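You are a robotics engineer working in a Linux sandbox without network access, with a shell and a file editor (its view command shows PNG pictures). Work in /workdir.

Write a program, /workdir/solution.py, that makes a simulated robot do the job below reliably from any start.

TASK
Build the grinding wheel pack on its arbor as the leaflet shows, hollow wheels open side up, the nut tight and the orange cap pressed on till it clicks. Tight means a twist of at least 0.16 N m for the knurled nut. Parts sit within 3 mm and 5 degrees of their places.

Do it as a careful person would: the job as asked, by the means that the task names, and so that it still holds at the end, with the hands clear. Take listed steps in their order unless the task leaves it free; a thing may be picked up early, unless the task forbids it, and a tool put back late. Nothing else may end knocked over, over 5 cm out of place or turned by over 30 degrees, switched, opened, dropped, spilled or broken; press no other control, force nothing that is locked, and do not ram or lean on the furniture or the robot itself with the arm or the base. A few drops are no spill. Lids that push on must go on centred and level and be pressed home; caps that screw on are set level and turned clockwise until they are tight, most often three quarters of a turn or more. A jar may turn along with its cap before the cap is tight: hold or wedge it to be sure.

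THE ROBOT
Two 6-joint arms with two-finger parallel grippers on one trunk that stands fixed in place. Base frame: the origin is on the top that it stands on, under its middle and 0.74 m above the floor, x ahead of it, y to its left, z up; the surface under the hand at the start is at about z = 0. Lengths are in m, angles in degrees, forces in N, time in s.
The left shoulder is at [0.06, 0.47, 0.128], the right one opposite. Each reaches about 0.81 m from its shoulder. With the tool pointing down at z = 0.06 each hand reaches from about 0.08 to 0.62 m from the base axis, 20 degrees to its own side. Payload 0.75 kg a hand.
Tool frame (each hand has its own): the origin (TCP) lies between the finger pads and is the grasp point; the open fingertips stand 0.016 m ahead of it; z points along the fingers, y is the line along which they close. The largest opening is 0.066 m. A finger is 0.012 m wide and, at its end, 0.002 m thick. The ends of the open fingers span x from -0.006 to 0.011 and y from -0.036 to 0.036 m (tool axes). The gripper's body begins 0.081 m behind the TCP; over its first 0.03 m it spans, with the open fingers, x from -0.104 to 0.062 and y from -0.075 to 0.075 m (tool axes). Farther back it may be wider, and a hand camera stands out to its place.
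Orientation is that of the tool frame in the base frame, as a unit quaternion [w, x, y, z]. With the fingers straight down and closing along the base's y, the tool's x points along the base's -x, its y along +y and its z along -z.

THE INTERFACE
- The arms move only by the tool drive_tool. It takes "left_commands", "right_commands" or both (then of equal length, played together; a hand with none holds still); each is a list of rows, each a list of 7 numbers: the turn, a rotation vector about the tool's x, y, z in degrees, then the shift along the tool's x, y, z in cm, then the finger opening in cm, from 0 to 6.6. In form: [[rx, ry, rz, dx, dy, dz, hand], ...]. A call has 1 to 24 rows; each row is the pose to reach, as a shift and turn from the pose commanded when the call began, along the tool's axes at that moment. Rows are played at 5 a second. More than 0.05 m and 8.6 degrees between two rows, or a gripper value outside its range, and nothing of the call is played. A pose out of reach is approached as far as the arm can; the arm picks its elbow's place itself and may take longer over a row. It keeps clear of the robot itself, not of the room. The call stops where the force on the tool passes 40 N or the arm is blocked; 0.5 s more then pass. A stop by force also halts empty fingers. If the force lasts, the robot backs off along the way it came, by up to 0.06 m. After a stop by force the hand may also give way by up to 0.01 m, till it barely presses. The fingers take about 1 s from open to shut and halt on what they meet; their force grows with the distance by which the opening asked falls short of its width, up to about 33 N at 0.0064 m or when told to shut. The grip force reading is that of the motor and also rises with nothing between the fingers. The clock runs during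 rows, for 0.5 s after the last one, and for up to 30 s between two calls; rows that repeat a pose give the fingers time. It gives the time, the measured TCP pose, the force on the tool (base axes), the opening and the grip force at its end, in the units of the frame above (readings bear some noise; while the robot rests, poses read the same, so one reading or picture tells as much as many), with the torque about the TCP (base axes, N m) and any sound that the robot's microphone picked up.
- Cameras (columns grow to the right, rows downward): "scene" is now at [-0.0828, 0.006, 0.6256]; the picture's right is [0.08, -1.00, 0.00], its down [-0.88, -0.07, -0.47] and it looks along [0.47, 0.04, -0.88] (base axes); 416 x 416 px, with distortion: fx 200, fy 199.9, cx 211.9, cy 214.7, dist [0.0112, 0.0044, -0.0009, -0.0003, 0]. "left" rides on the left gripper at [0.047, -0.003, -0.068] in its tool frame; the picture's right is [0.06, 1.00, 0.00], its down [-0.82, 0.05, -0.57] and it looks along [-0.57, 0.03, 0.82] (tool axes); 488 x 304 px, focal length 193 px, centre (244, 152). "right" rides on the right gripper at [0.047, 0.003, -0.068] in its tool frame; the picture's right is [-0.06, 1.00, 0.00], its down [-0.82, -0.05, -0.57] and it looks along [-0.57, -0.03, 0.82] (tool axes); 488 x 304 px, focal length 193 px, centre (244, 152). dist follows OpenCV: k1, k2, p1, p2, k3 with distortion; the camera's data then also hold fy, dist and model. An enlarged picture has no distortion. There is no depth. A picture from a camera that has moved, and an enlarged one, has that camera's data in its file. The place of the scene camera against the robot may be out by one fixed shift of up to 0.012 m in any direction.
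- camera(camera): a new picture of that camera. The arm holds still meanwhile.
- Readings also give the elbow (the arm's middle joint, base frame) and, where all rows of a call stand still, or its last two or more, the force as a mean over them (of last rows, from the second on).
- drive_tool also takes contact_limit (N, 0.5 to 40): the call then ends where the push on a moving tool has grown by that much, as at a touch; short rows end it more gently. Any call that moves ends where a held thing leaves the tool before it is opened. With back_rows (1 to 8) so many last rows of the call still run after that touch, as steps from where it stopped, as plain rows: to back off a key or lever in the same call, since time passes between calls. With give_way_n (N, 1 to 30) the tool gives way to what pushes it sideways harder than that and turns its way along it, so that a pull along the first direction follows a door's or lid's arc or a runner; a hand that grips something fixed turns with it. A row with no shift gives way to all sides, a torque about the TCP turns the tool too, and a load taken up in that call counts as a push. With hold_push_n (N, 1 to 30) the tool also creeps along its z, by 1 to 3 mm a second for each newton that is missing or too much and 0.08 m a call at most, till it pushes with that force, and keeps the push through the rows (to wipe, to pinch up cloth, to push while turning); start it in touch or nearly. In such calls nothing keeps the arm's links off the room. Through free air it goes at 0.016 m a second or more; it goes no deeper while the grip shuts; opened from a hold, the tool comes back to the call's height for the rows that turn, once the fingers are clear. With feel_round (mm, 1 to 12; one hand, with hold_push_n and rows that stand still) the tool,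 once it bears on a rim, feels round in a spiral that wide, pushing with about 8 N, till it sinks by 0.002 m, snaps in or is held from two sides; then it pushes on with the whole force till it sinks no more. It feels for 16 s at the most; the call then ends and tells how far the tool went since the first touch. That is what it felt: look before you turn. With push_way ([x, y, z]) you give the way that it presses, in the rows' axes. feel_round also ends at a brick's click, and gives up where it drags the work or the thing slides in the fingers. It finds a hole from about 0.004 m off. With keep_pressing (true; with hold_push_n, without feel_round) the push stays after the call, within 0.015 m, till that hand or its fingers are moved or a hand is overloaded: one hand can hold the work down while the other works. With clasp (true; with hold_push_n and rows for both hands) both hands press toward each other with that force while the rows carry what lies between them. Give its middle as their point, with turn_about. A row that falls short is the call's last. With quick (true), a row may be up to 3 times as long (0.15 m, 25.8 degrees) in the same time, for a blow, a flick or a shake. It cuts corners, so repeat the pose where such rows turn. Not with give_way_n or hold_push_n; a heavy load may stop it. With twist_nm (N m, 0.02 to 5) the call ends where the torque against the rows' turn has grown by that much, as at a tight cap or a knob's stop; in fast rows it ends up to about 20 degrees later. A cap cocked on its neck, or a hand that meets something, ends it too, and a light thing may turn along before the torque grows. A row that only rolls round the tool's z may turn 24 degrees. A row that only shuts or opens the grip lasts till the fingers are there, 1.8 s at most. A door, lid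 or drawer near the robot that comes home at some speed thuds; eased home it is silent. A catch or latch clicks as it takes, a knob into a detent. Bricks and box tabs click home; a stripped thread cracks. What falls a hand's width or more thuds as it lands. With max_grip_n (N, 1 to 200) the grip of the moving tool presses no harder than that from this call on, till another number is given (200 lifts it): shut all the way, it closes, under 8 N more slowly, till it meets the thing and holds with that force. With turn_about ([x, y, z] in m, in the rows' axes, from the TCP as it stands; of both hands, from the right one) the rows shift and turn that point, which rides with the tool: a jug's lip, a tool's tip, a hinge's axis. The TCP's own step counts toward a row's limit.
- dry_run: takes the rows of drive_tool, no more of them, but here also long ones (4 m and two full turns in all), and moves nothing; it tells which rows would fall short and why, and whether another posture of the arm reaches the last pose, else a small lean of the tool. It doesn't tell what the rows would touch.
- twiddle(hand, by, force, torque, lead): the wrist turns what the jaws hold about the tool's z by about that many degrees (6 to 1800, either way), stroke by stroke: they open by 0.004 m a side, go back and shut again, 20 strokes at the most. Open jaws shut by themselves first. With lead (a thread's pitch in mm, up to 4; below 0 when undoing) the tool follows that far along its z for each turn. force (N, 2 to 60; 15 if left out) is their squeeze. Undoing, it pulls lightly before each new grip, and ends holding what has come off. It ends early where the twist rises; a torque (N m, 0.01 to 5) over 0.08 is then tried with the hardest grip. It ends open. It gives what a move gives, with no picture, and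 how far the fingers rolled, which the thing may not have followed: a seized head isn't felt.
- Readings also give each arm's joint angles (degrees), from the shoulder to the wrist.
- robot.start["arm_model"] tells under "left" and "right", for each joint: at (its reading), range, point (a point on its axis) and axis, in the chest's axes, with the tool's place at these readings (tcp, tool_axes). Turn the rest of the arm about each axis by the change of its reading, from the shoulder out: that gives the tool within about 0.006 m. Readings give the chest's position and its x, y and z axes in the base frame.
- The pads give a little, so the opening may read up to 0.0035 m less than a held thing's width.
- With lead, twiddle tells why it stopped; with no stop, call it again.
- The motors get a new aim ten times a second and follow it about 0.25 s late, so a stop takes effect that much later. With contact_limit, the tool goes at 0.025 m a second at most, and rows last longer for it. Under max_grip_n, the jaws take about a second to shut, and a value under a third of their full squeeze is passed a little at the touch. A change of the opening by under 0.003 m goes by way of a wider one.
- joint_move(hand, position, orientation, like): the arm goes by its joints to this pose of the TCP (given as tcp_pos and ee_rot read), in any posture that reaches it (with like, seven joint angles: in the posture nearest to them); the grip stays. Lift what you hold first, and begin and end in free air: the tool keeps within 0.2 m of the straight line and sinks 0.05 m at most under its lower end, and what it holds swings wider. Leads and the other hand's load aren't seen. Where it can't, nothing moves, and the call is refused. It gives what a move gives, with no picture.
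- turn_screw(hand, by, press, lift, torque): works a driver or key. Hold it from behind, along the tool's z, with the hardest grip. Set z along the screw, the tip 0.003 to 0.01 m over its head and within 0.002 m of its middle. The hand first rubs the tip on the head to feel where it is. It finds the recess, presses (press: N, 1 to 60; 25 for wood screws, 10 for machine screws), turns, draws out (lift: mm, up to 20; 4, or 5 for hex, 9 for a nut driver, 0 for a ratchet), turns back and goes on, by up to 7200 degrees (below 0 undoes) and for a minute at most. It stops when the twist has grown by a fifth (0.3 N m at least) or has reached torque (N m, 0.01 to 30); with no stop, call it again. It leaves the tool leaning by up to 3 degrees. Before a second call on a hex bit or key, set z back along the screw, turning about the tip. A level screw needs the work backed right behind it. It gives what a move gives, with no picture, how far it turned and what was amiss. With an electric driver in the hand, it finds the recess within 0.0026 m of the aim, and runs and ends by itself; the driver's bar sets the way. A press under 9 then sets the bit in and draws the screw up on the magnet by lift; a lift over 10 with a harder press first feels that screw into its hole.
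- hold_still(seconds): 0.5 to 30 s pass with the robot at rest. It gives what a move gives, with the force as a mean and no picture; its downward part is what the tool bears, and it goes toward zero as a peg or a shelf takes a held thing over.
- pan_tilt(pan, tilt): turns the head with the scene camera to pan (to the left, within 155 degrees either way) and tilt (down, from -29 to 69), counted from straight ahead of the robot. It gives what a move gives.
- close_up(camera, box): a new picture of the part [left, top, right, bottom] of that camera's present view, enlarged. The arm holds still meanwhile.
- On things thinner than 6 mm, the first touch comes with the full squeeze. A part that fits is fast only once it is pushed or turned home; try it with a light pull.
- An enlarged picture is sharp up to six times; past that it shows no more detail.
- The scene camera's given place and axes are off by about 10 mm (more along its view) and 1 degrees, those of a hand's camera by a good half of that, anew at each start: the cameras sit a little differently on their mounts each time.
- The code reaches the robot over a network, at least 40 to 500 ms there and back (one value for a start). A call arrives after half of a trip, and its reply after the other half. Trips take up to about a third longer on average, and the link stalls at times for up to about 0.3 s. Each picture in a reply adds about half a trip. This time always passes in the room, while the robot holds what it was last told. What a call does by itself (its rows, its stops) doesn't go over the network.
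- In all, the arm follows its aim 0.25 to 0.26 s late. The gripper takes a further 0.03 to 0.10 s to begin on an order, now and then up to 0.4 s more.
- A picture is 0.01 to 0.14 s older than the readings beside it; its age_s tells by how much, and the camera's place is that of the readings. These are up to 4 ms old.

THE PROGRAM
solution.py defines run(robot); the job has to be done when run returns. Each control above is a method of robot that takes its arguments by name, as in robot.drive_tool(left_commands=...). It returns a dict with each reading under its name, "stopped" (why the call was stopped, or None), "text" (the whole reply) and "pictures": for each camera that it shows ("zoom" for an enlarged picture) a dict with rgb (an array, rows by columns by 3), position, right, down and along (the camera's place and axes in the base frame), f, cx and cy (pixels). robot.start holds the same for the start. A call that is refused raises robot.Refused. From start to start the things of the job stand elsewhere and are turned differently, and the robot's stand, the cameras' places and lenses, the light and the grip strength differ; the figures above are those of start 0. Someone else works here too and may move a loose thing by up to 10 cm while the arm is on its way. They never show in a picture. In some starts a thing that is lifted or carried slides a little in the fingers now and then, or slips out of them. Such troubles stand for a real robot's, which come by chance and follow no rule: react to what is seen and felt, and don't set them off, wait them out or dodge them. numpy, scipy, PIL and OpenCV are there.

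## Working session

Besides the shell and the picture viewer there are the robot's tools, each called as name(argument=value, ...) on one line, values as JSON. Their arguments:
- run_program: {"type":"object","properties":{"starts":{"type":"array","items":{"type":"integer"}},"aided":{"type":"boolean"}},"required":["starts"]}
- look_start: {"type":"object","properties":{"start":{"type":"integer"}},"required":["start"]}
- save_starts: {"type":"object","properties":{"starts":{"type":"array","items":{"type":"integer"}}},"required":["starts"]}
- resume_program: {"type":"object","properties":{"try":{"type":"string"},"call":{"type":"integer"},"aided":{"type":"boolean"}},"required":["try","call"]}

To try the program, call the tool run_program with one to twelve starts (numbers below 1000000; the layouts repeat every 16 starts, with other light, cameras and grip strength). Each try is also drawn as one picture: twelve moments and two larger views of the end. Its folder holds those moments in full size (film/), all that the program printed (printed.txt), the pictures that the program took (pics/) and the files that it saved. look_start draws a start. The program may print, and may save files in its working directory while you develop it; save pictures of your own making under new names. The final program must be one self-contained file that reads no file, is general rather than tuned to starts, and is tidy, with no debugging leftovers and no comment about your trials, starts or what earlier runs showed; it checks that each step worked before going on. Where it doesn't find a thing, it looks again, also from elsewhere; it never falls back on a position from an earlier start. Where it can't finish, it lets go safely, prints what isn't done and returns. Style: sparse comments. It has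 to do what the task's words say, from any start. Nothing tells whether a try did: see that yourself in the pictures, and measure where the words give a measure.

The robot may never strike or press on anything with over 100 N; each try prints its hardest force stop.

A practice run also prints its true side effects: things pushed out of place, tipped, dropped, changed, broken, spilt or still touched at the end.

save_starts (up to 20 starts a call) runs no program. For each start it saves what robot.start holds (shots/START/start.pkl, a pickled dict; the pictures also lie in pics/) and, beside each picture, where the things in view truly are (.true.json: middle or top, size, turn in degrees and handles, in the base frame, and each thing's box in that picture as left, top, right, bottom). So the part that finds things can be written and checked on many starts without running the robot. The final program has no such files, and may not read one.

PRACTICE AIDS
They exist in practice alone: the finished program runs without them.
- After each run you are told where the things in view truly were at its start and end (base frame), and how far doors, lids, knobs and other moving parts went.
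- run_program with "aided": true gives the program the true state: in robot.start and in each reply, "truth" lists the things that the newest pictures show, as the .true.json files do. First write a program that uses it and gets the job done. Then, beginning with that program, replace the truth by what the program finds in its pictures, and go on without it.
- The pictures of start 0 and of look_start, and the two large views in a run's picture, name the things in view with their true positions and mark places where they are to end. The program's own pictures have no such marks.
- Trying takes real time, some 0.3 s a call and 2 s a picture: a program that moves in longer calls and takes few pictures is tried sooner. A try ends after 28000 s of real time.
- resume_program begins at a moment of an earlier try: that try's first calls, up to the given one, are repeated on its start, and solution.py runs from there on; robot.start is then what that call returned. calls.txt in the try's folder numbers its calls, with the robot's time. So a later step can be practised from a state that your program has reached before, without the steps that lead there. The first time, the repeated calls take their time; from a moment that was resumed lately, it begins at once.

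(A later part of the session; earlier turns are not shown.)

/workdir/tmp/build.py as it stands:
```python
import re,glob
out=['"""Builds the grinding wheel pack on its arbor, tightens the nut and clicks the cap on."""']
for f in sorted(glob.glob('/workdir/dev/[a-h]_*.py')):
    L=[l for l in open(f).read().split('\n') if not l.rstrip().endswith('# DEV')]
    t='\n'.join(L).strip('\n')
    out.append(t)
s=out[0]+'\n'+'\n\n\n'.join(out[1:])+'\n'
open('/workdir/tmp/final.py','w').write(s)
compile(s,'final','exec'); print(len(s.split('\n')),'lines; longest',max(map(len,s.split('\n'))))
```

run_program(starts=[48,56,63,38,39,42])

```text
start 48: the program ran to its end; ended at 840 s after 453 calls; force stops 0; side effects: none; picture: runs/029_start48/film.png
truly, at the start (base frame, m): back flange middle [0.315, -0.136, 0.023], turned -93.0 degrees; flat grinding wheel middle [0.182, 0.151, 0.023], turned -109.0 degrees; short spacer middle [0.31, 0.276, 0.023], turned -109.0 degrees; pointed grinding wheel middle [0.284, 0.2, 0.023], turned -109.0 degrees; long spacer middle [0.337, -0.01, 0.01], turned -91.0 degrees; dish grinding wheel middle [0.207, 0.38, 0.007], turned 31.0 degrees; short spacer middle [0.391, -0.22, 0.023], turned -93.0 degrees; cup grinding wheel middle [0.138, -0.193, 0.01], turned 29.0 degrees; clamp collar middle [0.208, 0.226, 0.023], turned -109.0 degrees; knurled nut middle [0.178, -0.316, 0.01], turned 24.0 degrees; thread cap middle [0.274, -0.097, 0.013], turned -17.0 degrees; peg board middle [0.246, 0.213, 0.012], turned -109.0 degrees; peg board middle [0.351, -0.218, 0.012], turned -93.0 degrees; wheel pack leaflet middle [0.575, -0.007, 0.133], turned -97.0 degrees
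truly, at the end (base frame, m): back flange middle [0.267, -0.01, 0.049], turned 160.0 degrees; flat grinding wheel middle [0.267, -0.01, 0.058], turned -103.0 degrees; short spacer middle [0.267, -0.01, 0.068], turned 153.0 degrees; pointed grinding wheel middle [0.267, -0.01, 0.078], turned -117.0 degrees; long spacer middle [0.267, -0.01, 0.093], turned -86.0 degrees; dish grinding wheel middle [0.267, -0.01, 0.109], turned -131.0 degrees; short spacer middle [0.267, -0.01, 0.115], turned 170.0 degrees; cup grinding wheel middle [0.267, -0.01, 0.13], turned 20.0 degrees; clamp collar middle [0.267, -0.01, 0.133], turned -110.0 degrees; knurled nut middle [0.267, -0.01, 0.148], turned 174.0 degrees; thread cap middle [0.267, -0.01, 0.169], turned 66.0 degrees; peg board middle [0.245, 0.214, 0.012], turned -109.0 degrees; peg board middle [0.351, -0.218, 0.012], turned -93.0 degrees; shipping label middle [0.425, 0.755, 0.075], turned -90.0 degrees; work shorts middle [0.14, -0.752, 0.032], its own corners (two of the hem, then the upper outer ends) [[0.095, -0.744, 0.001], [0.106, -0.857, 0.001], [0.215, -0.866, 0.006], [0.235, -0.745, 0.002]], the middle of its top edge [0.172, -0.827, 0.001], 19% lying open; label feeder middle [0.451, 0.755, 0.038], turned -90.0 degrees
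done

start 56: the program ran to its end; ended at 762 s after 514 calls; force stops 0; side effects: none; picture: runs/029_start56/film.png
truly, at the start (base frame, m): back flange middle [0.04, -0.181, 0.023], turned -74.0 degrees; flat grinding wheel middle [0.078, 0.134, 0.023], turned -99.0 degrees; short spacer middle [0.182, 0.279, 0.023], turned -99.0 degrees; pointed grinding wheel middle [0.17, 0.2, 0.023], turned -99.0 degrees; long spacer middle [0.253, -0.133, 0.01], turned -80.0 degrees; dish grinding wheel middle [0.113, 0.325, 0.018], turned -116.0 degrees; short spacer middle [0.139, -0.235, 0.023], turned -74.0 degrees; cup grinding wheel middle [0.221, 0.024, 0.01], turned 45.0 degrees; clamp collar middle [0.091, 0.213, 0.023], turned -99.0 degrees; knurled nut middle [0.0, 0.152, 0.01], turned 83.0 degrees; thread cap middle [0.092, -0.088, 0.008], turned -6.0 degrees; peg board middle [0.101, -0.246, 0.012], turned -74.0 degrees; shipping label middle [0.275, 0.755, 0.075], turned -90.0 degrees; wheel pack leaflet middle [0.438, 0.053, 0.133], turned -88.0 degrees; label feeder middle [0.301, 0.755, 0.038], turned -90.0 degrees; peg board middle [0.13, 0.207, 0.012], turned -99.0 degrees
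truly, at the end (base frame, m): flat grinding wheel middle [0.117, -0.01, 0.058], turned -83.0 degrees; pointed grinding wheel middle [0.117, -0.01, 0.078], turned -120.0 degrees; dish grinding wheel middle [0.117, -0.01, 0.109], turned -4.0 degrees; cup grinding wheel middle [0.117, -0.01, 0.13], turned 86.0 degrees; clamp collar middle [0.117, -0.01, 0.133], turned -52.0 degrees; knurled nut middle [0.117, -0.01, 0.148], turned 54.0 degrees; thread cap middle [0.117, -0.01, 0.169], turned 15.0 degrees; shipping label middle [0.275, 0.755, 0.075], turned -90.0 degrees; peg board middle [0.101, -0.246, 0.012], turned -74.0 degrees; label feeder middle [0.301, 0.755, 0.038], turned -90.0 degrees; peg board middle [0.13, 0.207, 0.012], turned -99.0 degrees
done

start 63: the program ran to its end; ended at 695 s after 447 calls; force stops 0; side effects: none; picture: runs/029_start63/film.png
truly, at the start (base frame, m): back flange middle [0.171, -0.114, 0.023], turned -104.0 degrees; flat grinding wheel middle [0.175, 0.126, 0.023], turned -76.0 degrees; short spacer middle [0.213, 0.301, 0.023], turned -76.0 degrees; pointed grinding wheel middle [0.233, 0.223, 0.023], turned -76.0 degrees; long spacer middle [0.375, -0.098, 0.01], turned 90.0 degrees; dish grinding wheel middle [0.086, 0.25, 0.012], turned 105.0 degrees; short spacer middle [0.229, -0.212, 0.023], turned -104.0 degrees; cup grinding wheel middle [0.052, -0.315, 0.01], turned -101.0 degrees; clamp collar middle [0.155, 0.204, 0.023], turned -76.0 degrees; knurled nut middle [0.258, -0.269, 0.017], turned 68.0 degrees; thread cap middle [0.349, -0.037, 0.008], turned 121.0 degrees; peg board middle [0.194, 0.214, 0.012], turned -76.0 degrees; peg board middle [0.19, -0.202, 0.012], turned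 -104.0 degrees; wheel pack leaflet middle [0.515, 0.111, 0.133], turned -89.0 degrees
truly, at the end (base frame, m): flat grinding wheel middle [0.267, -0.01, 0.058], turned -9.0 degrees; short spacer middle [0.267, -0.01, 0.115], turned 2.0 degrees; pointed grinding wheel middle [0.267, -0.01, 0.078], turned -81.0 degrees; long spacer middle [0.267, -0.01, 0.093], turned 110.0 degrees; dish grinding wheel middle [0.267, -0.01, 0.109], turned -153.0 degrees; short spacer middle [0.267, -0.01, 0.068], turned -68.0 degrees; cup grinding wheel middle [0.267, -0.01, 0.13], turned 88.0 degrees; clamp collar middle [0.267, -0.01, 0.133], turned -52.0 degrees; knurled nut middle [0.267, -0.01, 0.148], turned 150.0 degrees; thread cap middle [0.267, -0.01, 0.169], turned 116.0 degrees; peg board middle [0.194, 0.214, 0.012], turned -76.0 degrees; peg board middle [0.19, -0.202, 0.012], turned -104.0 degrees; work shorts middle [0.139, -0.752, 0.032], its own corners (two of the hem, then the upper outer ends) [[0.095, -0.744, 0.001], [0.105, -0.857, 0.001], [0.214, -0.866, 0.006], [0.235, -0.745, 0.002]], the middle of its top edge [0.172, -0.827, 0.001], 19% lying open; label feeder middle [0.451, 0.755, 0.038], turned -90.0 degrees; wheel pack leaflet middle [0.515, 0.111, 0.133], turned -89.0 degrees
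done

start 38: the program ran to its end; ended at 634 s after 401 calls; force stops 0; side effects: none; picture: runs/029_start38/film.png
truly, at the start (base frame, m): back flange middle [0.157, -0.093, 0.023], turned -87.0 degrees; flat grinding wheel middle [0.194, 0.194, 0.023], turned -93.0 degrees; short spacer middle [0.283, 0.349, 0.023], turned -93.0 degrees; pointed grinding wheel middle [0.279, 0.269, 0.023], turned -93.0 degrees; long spacer middle [0.386, 0.165, 0.01], turned -102.0 degrees; dish grinding wheel middle [0.411, 0.281, 0.007], turned 148.0 degrees; short spacer middle [0.24, -0.169, 0.023], turned -87.0 degrees; cup grinding wheel middle [0.367, 0.01, 0.01], turned 89.0 degrees; clamp collar middle [0.199, 0.274, 0.023], turned -93.0 degrees; knurled nut middle [0.111, -0.2, 0.01], turned 12.0 degrees; thread cap middle [0.379, -0.065, 0.008], turned -60.0 degrees; peg board middle [0.239, 0.272, 0.012], turned -93.0 degrees; work shorts middle [0.139, -0.702, 0.032], its own corners (two of the hem, then the upper outer ends) [[0.095, -0.694, 0.001], [0.105, -0.807, 0.001], [0.214, -0.816, 0.006], [0.235, -0.695, 0.002]], the middle of its top edge [0.172, -0.777, 0.001], 19% lying open; wheel pack leaflet middle [0.567, 0.01, 0.133], turned -93.0 degrees; peg board middle [0.2, -0.171, 0.012], turned -87.0 degrees
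truly, at the end (base frame, m): flat grinding wheel middle [0.267, 0.04, 0.058], turned -102.0 degrees; short spacer middle [0.267, 0.04, 0.115], turned -18.0 degrees; pointed grinding wheel middle [0.267, 0.04, 0.078], turned -151.0 degrees; long spacer middle [0.267, 0.04, 0.093], turned -124.0 degrees; dish grinding wheel middle [0.267, 0.04, 0.109], turned 81.0 degrees; cup grinding wheel middle [0.267, 0.04, 0.13], turned 29.0 degrees; clamp collar middle [0.267, 0.04, 0.133], turned -64.0 degrees; knurled nut middle [0.267, 0.04, 0.148], turned -91.0 degrees; thread cap middle [0.267, 0.04, 0.169], turned -43.0 degrees; peg board middle [0.238, 0.272, 0.012], turned -93.0 degrees; work shorts middle [0.139, -0.702, 0.032], its own corners (two of the hem, then the upper outer ends) [[0.095, -0.694, 0.001], [0.105, -0.807, 0.001], [0.214, -0.816, 0.006], [0.235, -0.695, 0.002]], the middle of its top edge [0.172, -0.777, 0.001], 19% lying open; peg board middle [0.2, -0.171, 0.012], turned -87.0 degrees; shipping label middle [0.425, 0.805, 0.075], turned -90.0 degrees; label feeder middle [0.451, 0.805, 0.038], turned -90.0 degrees
done

start 39: the program ran to its end; ended at 608 s after 403 calls; force stops 0; side effects: none; picture: runs/029_start39/film.png
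truly, at the start (base frame, m): back flange middle [0.185, -0.136, 0.023], turned -97.0 degrees; flat grinding wheel middle [0.137, 0.105, 0.023], turned -90.0 degrees; short spacer middle [0.217, 0.265, 0.023], turned -90.0 degrees; pointed grinding wheel middle [0.217, 0.185, 0.023], turned -90.0 degrees; long spacer middle [0.07, 0.333, 0.01], turned 46.0 degrees; dish grinding wheel middle [0.291, 0.139, 0.007], turned 10.0 degrees; short spacer middle [0.255, -0.225, 0.023], turned -97.0 degrees; cup grinding wheel middle [0.282, 0.005, 0.01], turned 23.0 degrees; clamp collar middle [0.137, 0.185, 0.023], turned -90.0 degrees; knurled nut middle [0.07, -0.2, 0.01], turned 12.0 degrees; thread cap middle [0.04, -0.303, 0.008], turned 136.0 degrees; wheel pack leaflet middle [0.452, -0.019, 0.133], turned -93.0 degrees; peg board middle [0.177, 0.185, 0.012], turned -90.0 degrees; peg board middle [0.215, -0.22, 0.012], turned -97.0 degrees
truly, at the end (base frame, m): flat grinding wheel middle [0.167, -0.01, 0.058], turned -55.0 degrees; short spacer middle [0.167, -0.01, 0.068], turned -33.0 degrees; pointed grinding wheel middle [0.167, -0.01, 0.078], turned -100.0 degrees; dish grinding wheel middle [0.167, -0.01, 0.109], turned -14.0 degrees; cup grinding wheel middle [0.167, -0.01, 0.13], turned 48.0 degrees; clamp collar middle [0.167, -0.01, 0.133], turned 35.0 degrees; knurled nut middle [0.167, -0.01, 0.148], turned -85.0 degrees; thread cap middle [0.167, -0.01, 0.169], turned 125.0 degrees; peg board middle [0.215, -0.22, 0.012], turned -97.0 degrees; label feeder middle [0.351, 0.755, 0.038], turned -90.0 degrees; peg board middle [0.177, 0.185, 0.012], turned -90.0 degrees
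done

start 42: the program ran to its end; ended at 765 s after 444 calls; force stops 0; side effects: none; picture: runs/029_start42/film.png
truly, at the start (base frame, m): back flange middle [0.135, -0.144, 0.023], turned -77.0 degrees; flat grinding wheel middle [0.23, 0.104, 0.023], turned -93.0 degrees; short spacer middle [0.318, 0.26, 0.023], turned -93.0 degrees; pointed grinding wheel middle [0.314, 0.18, 0.023], turned -93.0 degrees; long spacer middle [0.393, -0.033, 0.01], turned 91.0 degrees; dish grinding wheel middle [0.284, 0.345, 0.007], turned -88.0 degrees; short spacer middle [0.231, -0.204, 0.023], turned -77.0 degrees; cup grinding wheel middle [0.139, -0.316, 0.021], turned -85.0 degrees; clamp collar middle [0.234, 0.184, 0.023], turned -93.0 degrees; knurled nut middle [0.234, -0.339, 0.01], turned 144.0 degrees; thread cap middle [0.372, -0.194, 0.008], turned -179.0 degrees; peg board middle [0.274, 0.182, 0.012], turned -93.0 degrees; peg board middle [0.192, -0.213, 0.012], turned -77.0 degrees; wheel pack leaflet middle [0.572, -0.076, 0.133], turned -100.0 degrees
truly, at the end (base frame, m): flat grinding wheel middle [0.267, -0.01, 0.058], turned -100.0 degrees; short spacer middle [0.267, -0.01, 0.068], turned -20.0 degrees; pointed grinding wheel middle [0.267, -0.01, 0.078], turned -116.0 degrees; long spacer middle [0.267, -0.01, 0.093], turned 128.0 degrees; dish grinding wheel middle [0.267, -0.01, 0.109], turned -129.0 degrees; short spacer middle [0.267, -0.01, 0.115], turned -160.0 degrees; cup grinding wheel middle [0.267, -0.01, 0.13], turned 151.0 degrees; clamp collar middle [0.267, -0.01, 0.133], turned 132.0 degrees; knurled nut middle [0.267, -0.01, 0.148], turned 69.0 degrees; thread cap middle [0.267, -0.01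, 0.169], turned 87.0 degrees; peg board middle [0.192, -0.213, 0.012], turned -77.0 degrees; peg board middle [0.274, 0.182, 0.012], turned -93.0 degrees; shipping label middle [0.425, 0.755, 0.075], turned -90.0 degrees; work shorts middle [0.14, -0.752, 0.032], its own corners (two of the hem, then the upper outer ends) [[0.095, -0.744, 0.001], [0.106, -0.857, 0.001], [0.215, -0.866, 0.006], [0.235, -0.745, 0.002]], the middle of its top edge [0.172, -0.827, 0.001], 19% lying open; label feeder middle [0.451, 0.755, 0.038], turned -90.0 degrees
done
```

```bash
cd /workdir; ls runs | tail -5; cat tmp/sum.sh; N=20 tmp/sum.sh runs/029_* | cut -c1-200 | head -150
```

```text
029_start39
029_start42
029_start48
029_start56
029_start63
#!/bin/bash
# brief of runs
for r in "$@"; do echo "== $r"; grep -e TROUBLE -e DROP -e heard -e Error -e helped -e "set down" -e "stopped" -e STEP $r/out.txt | awk '/STEP/{s=$0;next}{if(s!=""){print s;s=""};print}' | cut -c1-130 | head -${N:-25}; tail -1 $r/out.txt; done
== runs/029_start38
[369 585s] STEP 10 orange cap
[395 624s]    heard snap
[401 634s] saved
== runs/029_start39
[133 213s] STEP 4 long spacer
[166 273s]   helped on [-0.9 -0.5  0.2] [ 0.8 -0.2  2.2]
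[377 572s] STEP 10 orange cap
[398 601s]    heard snap
[403 608s] saved
== runs/029_start42
[281 507s] STEP 9 knurled nut
[287 523s] TROUBLE it has gone from its place
[414 718s] STEP 10 orange cap
[439 756s]    heard snap
[444 765s] saved
== runs/029_start48
[132 267s] STEP 4 long spacer
[161 329s]   helped on [-1.5 -0.6 -2.4] [ 0.7 -0.1  2. ]
[390 726s] STEP 10 orange cap
[409 760s]   set down [ 115.  -120.7   11.7] 88.01 [0.5 1.9 2.6]
[436 808s]    heard snap
[449 832s]   helped on [-0.1 -1.8 -1. ] [5.1 9.8 1.3]
[453 840s] saved
== runs/029_start56
[379 562s] STEP 10 orange cap
[398 594s]   set down [ 239.7 -144.8   12.6] 97.76 [-0.5  0.5  2.9]
[401 597s] TROUBLE it isn't where it was seen
[485 728s]   set down [ 240.6 -144.5   12.4] 19.91 [-3.4 -6.   0.5]
[509 755s]    heard snap
[514 762s] saved
== runs/029_start63
[384 597s] STEP 10 orange cap
[400 625s]   set down [ 363.5 -269.4   12.7] 101.33 [0.8 1.  1.9]
[421 659s]   set down [ 364.9 -270.6   11.1] 14.41 [ 1.2 -0.9  2.3]
[442 688s]    heard snap
[447 695s] saved
```

```bash
cd /workdir; python3 tmp/build.py; wc tmp/final.py; sed -n 1,520p tmp/final.py
```

```text
1659 lines; longest 140
 1658 10461 82812 tmp/final.py
"""Builds the grinding wheel pack on its arbor, tightens the nut and clicks the cap on."""
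from functools import lru_cache

import cv2
import numpy as np
from scipy.optimize import least_squares
from scipy.spatial.transform import Rotation

MM = 0.001
X, Y, Z = np.eye(3)
DOWN = np.diag([-1.0, 1.0, -1.0])
norm = np.linalg.norm


def unit(v):
    return v / (norm(v, axis=-1, keepdims=True) + 1e-12)


def turn(degrees):
    return Rotation.from_rotvec(np.radians(degrees)).as_matrix()


def turn_of(R):
    return np.degrees(Rotation.from_matrix(R).as_rotvec())


def angle(a, b):
    return np.degrees(np.arccos(np.clip(unit(a) @ unit(b), -1, 1)))


def swing(a, b):
    """The least rotation that takes direction a to direction b."""
    axis = np.cross(a, b)
    if norm(axis) < 1e-9:
        axis = np.cross(a, X if abs(a[0]) < 0.9 else Y)
    return turn(unit(axis) * angle(a, b))


class Pose:
    def __init__(self, R=np.eye(3), p=np.zeros(3)):
        self.R, self.p = np.array(R, float), np.array(p, float)

    def __matmul__(self, other):
        return Pose(self.R @ other.R, self(other.p))

    def __call__(self, points):
        return np.asarray(points) @ self.R.T + self.p

    @property
    def inv(self):
        return Pose(self.R.T, -self.p @ self.R)

    @property
    def z(self):
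        return self.R[:, 2]

    def shifted(self, by):
        return Pose(self.R, self.p + by)

    def turned(self, R, about=None):
        about = self.p if about is None else about
        return Pose(R @ self.R, about + R @ (self.p - about))


def upright(p, axis=Z):
    return Pose(swing(Z, axis), p)


COLOURS = {  # ranges of hue, saturation and value
    "green": ((115, 165), (0.3, 1), (0.15, 1)), "blue": ((208, 235), (0.5, 1), (0.15, 1)),
    "red": ((-12, 11), (0.5, 1), (0.12, 1)), "orange": ((11, 26), (0.58, 1), (0.3, 1)),
    "yellow": ((35, 58), (0.45, 1), (0.15, 1)), "wood": ((21, 35), (0.25, 0.62), (0.2, 0.9)),
    "black": ((-20, 340), (0, 0.35), (0, 0.28)), "steel": ((-20, 340), (0, 0.25), (0.25, 1))}


def sample(image, uv):
    flat = np.float32(uv.reshape(-1, 2) - 0.5)
    rows = len(flat) // 1000 + 1
    grid = np.resize(flat, (rows, 1000, 2))
    out = cv2.remap(image, grid, None, cv2.INTER_LINEAR, borderMode=cv2.BORDER_CONSTANT)
    return out.reshape(rows * 1000, -1)[:len(flat)].reshape(*uv.shape[:-1], out.size // (rows * 1000))


class View:
    """A picture with its camera's pose, and the edges in it."""

    def __init__(self, picture, pose):
        self.rgb, self.pose, self.f = picture["rgb"], pose, picture["f"]
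        self.centre = np.array([picture["cx"], picture["cy"]], float)
        self.size = np.array(self.rgb.shape[1::-1])
        self.free = np.ones(self.rgb.shape[:2], np.float32)
        self.image = cv2.GaussianBlur(np.float32(self.rgb) / 255, (0, 0), 1.0)
        tone = np.sqrt(self.image + 0.01)
        gx, gy = (cv2.Sobel(tone, cv2.CV_32F, *d) / 8 for d in ((1, 0), (0, 1)))
        self.tensor = np.dstack([(gx * gx).sum(2), (gx * gy).sum(2), (gy * gy).sum(2)])
        self.strength = np.sqrt(self.tensor[..., 0] + self.tensor[..., 2])
        self.floor = 3 * np.median(self.strength) + 0.004
        self.fields, self.tints = {}, {}

    def tint(self, colour):
        """The pixels of a colour."""
        if colour not in self.tints:
            hue, saturation, value = cv2.split(cv2.cvtColor(self.image, cv2.COLOR_RGB2HSV))
            ranges = zip(((hue + 20) % 360 - 20, saturation, value), COLOURS[colour])
            self.tints[colour] = np.float32(np.all([(c >= low) & (c <= high) for c, (low, high) in ranges], 0))
        return self.tints[colour]

    def silhouette(self, points, margin=0):
        mask = np.zeros(self.free.shape, np.uint8)
        hull = cv2.convexHull(np.int32(np.clip(self.project(points), -5000, 5000)))
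        cv2.fillPoly(mask, [hull], 1)
        return cv2.polylines(mask, [hull], True, 1, 2 * int(margin) + 1) > 0

    def project(self, points):
        local = (points - self.pose.p) @ self.pose.R
        return self.f * local[..., :2] / np.maximum(local[..., 2:], 5 * MM) + self.centre

    def ray(self, uv):
        flat = (np.asarray(uv, float) - self.centre) / self.f
        return unit(np.concatenate([flat, np.ones_like(flat[..., :1])], -1) @ self.pose.R.T)

    def on_level(self, uv, height):
        ray = self.ray(uv)
        return self.pose.p + ray * (height - self.pose.p[2]) / ray[..., 2:]

    def pixel_size(self, point):
        return max((point - self.pose.p) @ self.pose.z, 5 * MM) / self.f

    def lines(self, points, tangents):
        """Where edge points fall in the picture, and their normals there."""
        uv = self.project(points)
        along = unit(self.project(points + 0.1 * MM * tangents) - uv)
        return uv, along[..., ::-1] * [1, -1]

    def field(self, blur):
        """Thin edges as doubled-angle vectors, spread by so many pixels."""
        if blur not in self.fields:
            a, b = self.tensor[..., 0] - self.tensor[..., 2], 2 * self.tensor[..., 1]
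            way = np.arctan2(b, a) / 2
            step = np.dstack([np.cos(way), np.sin(way)])
            grid = np.dstack(np.meshgrid(*map(np.arange, self.size))) + 0.5
            beside = np.maximum(sample(self.strength, grid + step), sample(self.strength, grid - step))
            power = self.strength ** 2
            gain = (self.strength >= beside[..., 0]) / (power + self.floor ** 2)
            thin = np.float32(np.dstack([a * gain, b * gain]))
            self.fields[blur] = cv2.GaussianBlur(thin, (0, 0), blur) * np.float32(2.5 * blur)
        return self.fields[blur]

    def support(self, uv, normal, blur):
        field = sample(self.field(blur), uv)
        nx, ny = normal[..., 0], normal[..., 1]
        return np.clip(field[..., 0] * (nx * nx - ny * ny) + field[..., 1] * 2 * nx * ny, -0.3, 1)

    def nearest_edges(self, uv, normal, spread):
        """For each point the offset along its normal to the likeliest edge, and a weight."""
        offsets = np.arange(-np.ceil(2.5 * spread) - 1, np.ceil(2.5 * spread) + 1.1, 1.0)
        t = sample(self.tensor, uv[:, None] + offsets[:, None] * normal[:, None])
        nx, ny = normal[:, :1], normal[:, 1:]
        across = t[..., 0] * nx * nx + 2 * t[..., 1] * nx * ny + t[..., 2] * ny * ny
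        g = np.sqrt(np.maximum(across, 0))
        left, mid, right = g[:, :-2], g[:, 1:-1], g[:, 2:]
        peak = (mid > left) & (mid >= right) & (across > 0.7 * (t[..., 0] + t[..., 2]))[:, 1:-1]
        at = offsets[1:-1] + 0.5 * (left - right) / np.minimum(left - 2 * mid + right, -1e-9) * peak
        weight = peak * mid ** 2 / (mid ** 2 + self.floor ** 2) * np.exp(-0.5 * (at / spread) ** 2)
        best = np.arange(len(uv)), weight.argmax(1)
        return at[best], weight[best] * sample(self.free, uv)[:, 0]


def thinned(points, tangents, eye):
    """Leaves out the edge points that fall on others as seen from the eye."""
    across = swing(Z, eye)[:, :2]
    flat, ahead = (unit(p - eye) @ across * norm(eye) / MM for p in (points, points + 0.1 * MM * tangents))
    along, apart = unit(ahead - flat), flat[:, None] - flat
    near = (abs((apart * along).sum(2)) < 1.4) & (abs((apart * along[:, ::-1] * [1, -1]).sum(2)) < 0.5)
    kept = np.zeros(len(points), bool)
    for i in range(len(points)):
        kept[i] = not (near[i] & kept).any()
    return points[kept], tangents[kept]


class Shape:
    """Bodies of revolution on one axis, each an outline of (radius, height) in mm."""
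    CELL, RIM = 0.25, 30

    def __init__(self, *outlines, faint=()):
        self.outlines = [np.array(o, float) for o in outlines]
        corners = np.vstack(self.outlines)
        self.radius, self.low, self.high = corners[:, 0].max(), corners[:, 1].min(), corners[:, 1].max()
        self.circles = np.array([c for c in np.unique(corners, axis=0) if c[0] > 0 and tuple(c) not in faint])
        solid = np.zeros((int((self.high - self.low + 2 * self.RIM) / self.CELL), int((self.radius + self.RIM) / self.CELL)), np.uint8)
        for outline in self.outlines:
            cv2.fillPoly(solid, [np.int32(np.round((outline - [0, self.low - self.RIM]) / self.CELL))], 1)
        self.solid = cv2.erode(solid, np.ones((3, 3), np.uint8)) > 0
        self.gaps = cv2.distanceTransform(1 - solid, cv2.DIST_L2, 5) * self.CELL * MM
        self.cache = {}

    def cells(self, points):
        """The cells of the section that points (in mm) fall in, and how far beyond its border they lie."""
        row = (points[..., 2] - self.low + self.RIM) / self.CELL + 0.5
        col = np.hypot(points[..., 0], points[..., 1]) / self.CELL + 0.5
        cell = np.clip(row, 0, self.solid.shape[0] - 1), np.minimum(col, self.solid.shape[1] - 1)
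        return (cell[0].astype(int), cell[1].astype(int)), np.hypot(row - cell[0], col - cell[1]) * self.CELL

    def distance(self, points):
        cell, beyond = self.cells(points / MM)
        return self.gaps[cell] + 0.7 * beyond * MM

    def hides(self, points, eye):
        """Whether the body lies between these points and the eye, all in its own frame."""
        points, ray = points / MM, unit(eye - points)
        flat = np.maximum(ray[:, 0] ** 2 + ray[:, 1] ** 2, 1e-9)
        middle = -(points[:, :2] * ray[:, :2]).sum(1) / flat
        half = np.sqrt(np.maximum(middle ** 2 - ((points[:, :2] ** 2).sum(1) - self.radius ** 2) / flat, 0))
        ends = (np.array([[self.low], [self.high]]) - points[:, 2]) / np.where(abs(ray[:, 2]) > 1e-6, ray[:, 2], 1e-6)
        first = np.maximum(np.maximum(middle - half, ends.min(0)), 0.6)
        last = np.maximum(np.minimum(middle + half, ends.max(0)), first)
        steps = first[:, None] + (last - first)[:, None] * np.linspace(0, 1, 40) ** 1.5
        return self.solid[self.cells(points[:, None] + steps[..., None] * ray[:, None])[0]].any(1)

    def facing(self, out, up):
        """The visible edges for an eye at (out, 0, up), in mm."""
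        points, tangents = [], []
        for r, z in self.circles:
            way = np.linspace(0, 2 * np.pi, int(24 + 1.6 * r), endpoint=False)
            points.append(np.c_[r * np.cos(way), r * np.sin(way), 0 * way + z])
            tangents.append(np.c_[-np.sin(way), np.cos(way), 0 * way])
        for outline in self.outlines:
            for a, b in zip(outline, outline[1:]):
                rise = b - a
                cos = (a[0] - rise[0] * (a[1] - up) / rise[1]) / max(out, 1e-3) if abs(rise[1]) > 3 else 2
                if abs(cos) < 1 and a[0] > 0:
                    r, z = (a + np.linspace(0, 1, int(norm(rise) / 2.5) + 3)[1:-1, None] * rise).T
                    for sin in np.sqrt(1 - cos * cos) * np.array([1, -1]):
                        points.append(np.c_[r * cos, r * sin, z])
                        tangents.append(np.tile(unit(np.array([rise[0] * cos, rise[0] * sin, rise[1]])), (len(r), 1)))
        points, tangents = np.vstack(points) * MM, np.vstack(tangents)
        eye = np.array([out, 0, up]) * MM
        seen = ~self.hides(points, eye)
        return thinned(points[seen], tangents[seen], eye)

    def edges(self, eye):
        """The visible edge points and their tangents, in the shape's own frame."""
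        out, reach = np.hypot(eye[0], eye[1]), norm(eye)
        key = round(np.degrees(np.arctan2(out, eye[2])) / 2), round(np.log(reach) * 8)
        if key not in self.cache:
            lean, reach = np.radians(2 * key[0]), np.exp(key[1] / 8) / MM
            self.cache[key] = self.facing(reach * np.sin(lean), reach * np.cos(lean))
        R = turn(Z * np.degrees(np.arctan2(eye[1], eye[0])))
        points, tangents = self.cache[key]
        return points @ R.T, tangents @ R.T


def visible(view, shape, pose, screen=None):
    points, tangents = shape.edges(pose.inv(view.pose.p))
    if screen:
        body, place = screen
        seen = ~body.hides((place.inv @ pose)(points), place.inv(view.pose.p))
        points, tangents = points[seen], tangents[seen]
    return points, tangents


def match(view, shape, pose, screen=None, blur=1.0):
    """The share of the shape's edges that the picture shows, and the share that it could show."""
    points, tangents = visible(view, shape, pose, screen)
    uv, normal = view.lines(pose(points), tangents @ pose.R.T)
    free = sample(view.free, uv)[:, 0]
    return (view.support(uv, normal, blur) * free).sum() / max(free.sum(), 10), free.sum() / max(len(free), 1)


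def refine(view, shape, pose, spreads, slack=(20 * MM, 20), screen=None, prior=None):
    """Draws the pose onto the picture's edges; slack (m, degrees; alike or for each axis) ties it to the prior."""
    prior = prior or pose
    stiff = 3 / np.r_[slack[0] * np.ones(3), np.radians(slack[1]) * np.ones(3)]
    for spread in spreads:
        points, tangents = visible(view, shape, pose, screen)
        world = pose(points)
        uv, normal = view.lines(world, tangents @ pose.R.T)
        offset, weight = view.nearest_edges(uv, normal, spread)
        local = (world - view.pose.p) @ view.pose.R
        slope = np.c_[normal, -(normal * local[:, :2]).sum(1) / local[:, 2]] * view.f / local[:, 2:] @ view.pose.R.T
        rows = np.c_[slope, np.cross(world - pose.p, slope)]
        away = np.r_[prior.p - pose.p, np.radians(turn_of(prior.R @ pose.R.T))]
        weight = weight / spread ** 2
        step = np.linalg.solve(rows.T @ (rows * weight[:, None]) + np.diag(stiff ** 2),
                               rows.T @ (weight * offset) + stiff ** 2 * away)
        pose = Pose(turn(np.degrees(step[3:])) @ pose.R, pose.p + step[:3])
    return pose


def scan(view, shape, pose, shifts, blur, screen=None):
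    """The edge support of the pose under each of these shifts."""
    points, tangents = visible(view, shape, pose, screen)
    skip = max(1, len(points) // 130)
    world = pose(points[::skip])
    _, normal = view.lines(world, tangents[::skip] @ pose.R.T)
    return view.support(view.project(world + shifts[:, None]), normal, blur).mean(1)


def shifts_round(view, point, reach, step, depths=(0,)):
    ray = unit(point - view.pose.p)
    across = swing(Z, ray)[:, :2]
    line = np.arange(-round(reach / step), round(reach / step) + 1) * step
    flat = np.stack(np.meshgrid(line, line), -1).reshape(-1, 2)
    flat = flat[norm(flat, axis=1) <= reach * 1.05]
    return np.vstack([flat @ across.T + ray * depth for depth in depths])


def locate(view, shape, pose, reach, depth, slack=(20 * MM, 20), screen=None):
    """Seeks the shape within reach of a pose and fits it."""
    shifts = shifts_round(view, pose.p, reach, max(3 * view.pixel_size(pose.p), reach / 14),
                          np.linspace(-depth, depth, 2 * int(np.ceil(depth / (4 * MM))) + 1))
    start = pose.shifted(shifts[scan(view, shape, pose, shifts, 3, screen).argmax()])
    return refine(view, shape, start, [5, 4, 3, 2, 2, 1.5, 1, 1], slack, screen)


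class Fingers:
    """The outline of both fingertips at an opening, in the tool frame."""
    LINES = [((8.4, 0, 16), (-1.4, 0, 16), 10, 0.15, 0.85),
             ((-1.4, 0, 16), (-16.1, 4.1, -24), 24, 0.05, 1),
             ((8.4, 1.85, 16), (12.4, 10.75, -4), 20, 0.08, 1)]

    def __init__(self, opening):
        points, tangents = [], []
        for side in (1, -1):
            for a, b, count, first, last in self.LINES:
                a, b = ((np.array(end) * MM + Y * opening / 2) * [1, side, 1] for end in (a, b))
                points.append(a + (b - a) * np.linspace(first, last, count)[:, None])
                tangents.append(np.tile(unit(b - a), (count, 1)))
        self.outline = np.vstack(points), np.vstack(tangents)

    def edges(self, eye):
        return self.outline


def finger_points(opening, side):
    sections = np.array([(-72, -31, 28, 4, 28), (-52, -26, 26, 4, 28), (-24, -16.1, 16.4, 3, 20), (16, -1.4, 8.4, 0, 1.9)])
    z = np.array([16, 12, 8, 3, -3, -10, -17, -24, -33, -42, -52, -62, -72])
    x0, x1, y0, y1 = (np.interp(z, sections[:, 0], column) for column in sections.T[1:])
    points = np.vstack([np.c_[x, y, z] for x in (x0, (x0 + x1) / 2, x1) for y in (y0, y1)])
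    return (points * MM + Y * opening / 2) * [1, side, 1]


def circle(radius, count):
    way = np.linspace(0, 2 * np.pi, count, endpoint=False)
    return np.c_[np.cos(way), np.sin(way), 0 * way] * radius


class Frame:
    """A closed run of straight edges, by its corners in mm."""

    def __init__(self, *corners):
        self.corners = np.array(corners) * MM
        sides = np.roll(self.corners, -1, 0) - self.corners
        along = np.linspace(0.03, 0.97, 60)[:, None, None]
        self.outline = (self.corners + along * sides).swapaxes(0, 1).reshape(-1, 3), unit(sides).repeat(60, 0)

    def edges(self, eye):
        return self.outline


BOARD = Frame((75, 115, 10), (75, -115, 10), (-75, -115, 10), (-75, 115, 10))
LEAFLET = Frame((0, 210, 2), (0, -210, 2), (152, -210, 265), (152, 210, 265))
PEGS = np.array([(x, y, 18) for x in (-40, 40) for y in (-80, 0, 80)]) * MM


def ring(radius, height, bore=10.25, marks=()):
    top = [(bore, height / 2 - 1)] + [(r, height / 2) for r in (bore + 1, *marks, radius)]
    return top + [(r, -z) for r, z in top[::-1]] + top[:1]


def bowl(height, floor, base, band):
    low, high = -height / 2, height / 2
    return [(10.25, low + 1), (10.25, low + 7), (11.25, low + 8), (floor, low + 8), (24.75, high), (28, high),
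            (28, high - band), (base, low), (11.25, low), (10.25, low + 1)]


class Part:
    def __init__(self, name, outline, colour, hollow=False):
        self.name, self.outline, self.colour, self.hollow = name, np.array(outline, float), colour, hollow
        self.shape = Shape(outline)
        self.radius, self.height = self.shape.radius * MM, 2 * self.shape.high * MM
        self.rise = 8 * MM if hollow else self.height
        rim = [self.outline[self.outline[:, 1] * side > -0.1] for side in (1, -1)]
        rim = np.unique([c for half in rim for c in half if c[0] >= 0.7 * self.shape.radius], axis=0)
        self.hull = np.vstack([circle(r, 16) + Z * z for r, z in rim]) * MM


POINTED = [(10.25, 4), (11.25, 5), (21.5, 5), (23.5, 5), (28, 0), (23.5, -5), (21.5, -5), (11.25, -5), (10.25, -4),
           (10.25, 4)]
SPACER = Part("short spacer", ring(14.7, 10), "steel")
NUT = Part("knurled nut", ring(14.7, 20, 8.25), "steel")
CAP = Part("orange cap", [(0, 8), (9, 8), (11, 6), (11, -8), (8, -8), (8, 5), (0, 5)], "orange", True)
PACK = [Part("back flange", ring(20.6, 9), "black"),
        Part("flat wheel", ring(27, 10, marks=[21.5]), "green"),
        SPACER,
        Part("pointed wheel", POINTED, "yellow"),
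        Part("long spacer", ring(15, 19), "yellow"),
        Part("dish wheel", bowl(14, 17.5, 20, 2), "blue", True),
        SPACER,
        Part("cup wheel", bowl(20, 18, 22, 3.5), "red", True),
        Part("clamp collar", ring(16.1, 9), "black"),
        NUT, CAP]
PEG = Part("peg", [(0, 8), (6, 8), (6, 3), (13.3, 3), (13.3, -3), (0, -3)], "steel")
SEAT, SHOULDER, TIP = 44 * MM, 134 * MM, 168 * MM
THREAD = 10 * MM  # how far the nut screws down from where it comes to rest


def seat_of(step):
    """The height of a part's foot in the finished pack."""
    return TIP - 7.5 * MM if PACK[step] is CAP else SEAT + sum(part.rise for part in PACK[:step])


class Arbor(Shape):
    """The arbor on its foot plate, with so many parts of the pack on it."""
    OUTLINE = [(0, 10), (32, 10), (32, 26), (19, 26), (19, 30.7), (22.2, 30.7), (22.2, 36), (17, 36), (17, 38.7),
               (22.2, 38.7), (22.2, 44), (10, 44), (10, 131.7), (8, 134.2), (8, 166), (6.25, 167.8), (0, 167.8)]

    def __init__(self, steps=0):
        stack = [part.outline + [0, (seat_of(i) + part.height / 2) / MM] for i, part in enumerate(PACK[:steps])]
        super().__init__(self.OUTLINE, *stack, faint=[(32, 26), (19, 26), (19, 30.7), (17, 36), (17, 38.7)])

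    @staticmethod
    @lru_cache(None)
    def after(steps):
        return Arbor(steps)

    def edges(self, eye):
        points, tangents = [], []
        along = np.linspace(-0.92, 0.92, 24)[:, None]
        for out, way, half, length in ((X, Y, 45, 50), (-X, Y, 45, 50), (Y, X, 50, 45), (-Y, X, 50, 45)):
            points.append(out * half + way * length * along + Z * (0.4 if eye @ out / MM > half + 3 else 8.2))
            tangents.append(way + 0 * along)
        spokes = circle(1, 10)
        for screw in ((36, 41), (36, -41), (-36, 41), (-36, -41)):
            for radius, height in ((2.15, 12.1), (4.55, 10.6)):
                points.append(spokes * radius + [*screw, height])
                tangents.append(np.cross(Z, spokes))
        points, tangents = np.vstack(points) * MM, np.vstack(tangents)
        seen = ~self.hides(points, eye)
        body = super().edges(eye)
        return np.vstack([body[0], points[seen]]), np.vstack([body[1], tangents[seen]])


OPEN = 0.066


class Trouble(Exception):
    pass


def camera_pose(picture):
    axes = np.array([picture["right"], picture["down"], picture["along"]]).T
    return Pose(Rotation.from_matrix(axes).as_matrix(), picture["position"])


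def facing_down(yaw, lean=0):
    return turn(Z * yaw) @ DOWN @ turn(-Y * lean)


def enlarged(robot, camera, lens, local, radius):
    """A close-up of what lies within the radius of a point in the camera's frame."""
    size = np.array(lens["rgb"].shape[1::-1])
    depth = max(local[2], 0.02)
    half = size / 2 * np.clip(2 * lens["f"] * radius / depth / size[1], 1 / 6, 1)
    middle = np.clip(lens["f"] * local[:2] / depth + [lens["cx"], lens["cy"]], half, size - half)
    box = [int(round(v)) for v in (*(middle - half), *(middle + half))]
    return robot.close_up(camera=camera, box=box)["pictures"]["zoom"]


class Arm:
    """One arm with its hand and camera. Poses are true ones: the readings less the joints' offsets."""
    JOINTS = [0, 1, 3, 4, 5, 6]

    def __init__(self, robot, side):
        self.robot, self.side, self.sign = robot, side, 1 if side == "left" else -1
        model = robot.start["arm_model"][side]
        chest = Pose(np.array(robot.start["chest axes"]).T, robot.start["chest position"])
        self.rest, self.limits = np.array(model["at"])[self.JOINTS], np.array(model["range"])[self.JOINTS]
        self.points = chest(np.array(model["point"])[self.JOINTS])
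        self.axes = unit(np.array(model["axis"])[self.JOINTS] @ chest.R.T)
        self.rest_tool = chest @ Pose(Rotation.from_matrix(np.array(model["tool_axes"]).T).as_matrix(), model["tcp"])
        self.shoulder, self.home = self.points[1], Pose(DOWN, [0.27, self.sign * 0.46, 0.22])
        self.offsets, self.slack, self.aim, self.load, self.sounds = np.zeros(6), np.zeros(6), OPEN, None, ""
        self.read(robot.start)
        self.lens = robot.start["pictures"][side]
        self.mount = self.stated_mount = self.pose.inv @ camera_pose(self.lens)

    def chain(self, joints):
        """The tool's pose at these joint angles, the Jacobian, and the joints' places."""
        link, points, axes = Pose(), [], []
        for R, point, axis in zip(turn(self.axes * (joints - self.rest)[:, None]), self.points, self.axes):
            points.append(link(point))
            axes.append(link.R @ axis)
            link = link @ Pose(R, point - R @ point)
        tool = link @ self.rest_tool
        return tool, np.vstack([np.cross(axes, tool.p - points).T, np.transpose(axes)]), points

    def heading(self, point):
        return np.degrees(np.arctan2(*(point - self.shoulder)[1::-1]))

    def solve(self, pose, joints=None):
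        """The joint angles for a pose, near the given ones or else with the elbow up; None out of reach."""
        if joints is None:
            heading = self.heading(pose.p - 0.2 * pose.z)
            yaw = np.degrees(np.arctan2(-pose.R[0, 1], pose.R[1, 1]))
            joints = np.array([-self.sign * heading, 0, 90, 0, 80, self.sign * ((yaw - heading + 180) % 360 - 180)])
        for _ in range(25):
            tool, jacobian, _ = self.chain(joints)
            miss = np.r_[pose.p - tool.p, np.radians(turn_of(pose.R @ tool.R.T))]
            if abs(miss).max() < 2e-5:
                return joints
            step = np.degrees(np.linalg.solve(jacobian.T @ jacobian + 1e-6 * np.eye(6), jacobian.T @ miss))
            joints = joints + step * min(1, 20 / abs(step).max())
        return None

    def reach(self, pose):
        """The joint angles for a pose that lies well within the arm's range, else None."""
        if norm(pose.p - 0.2 * pose.z - self.shoulder) < 0.59:
            joints = self.solve(pose)
            if joints is not None and self.allows(joints):
```

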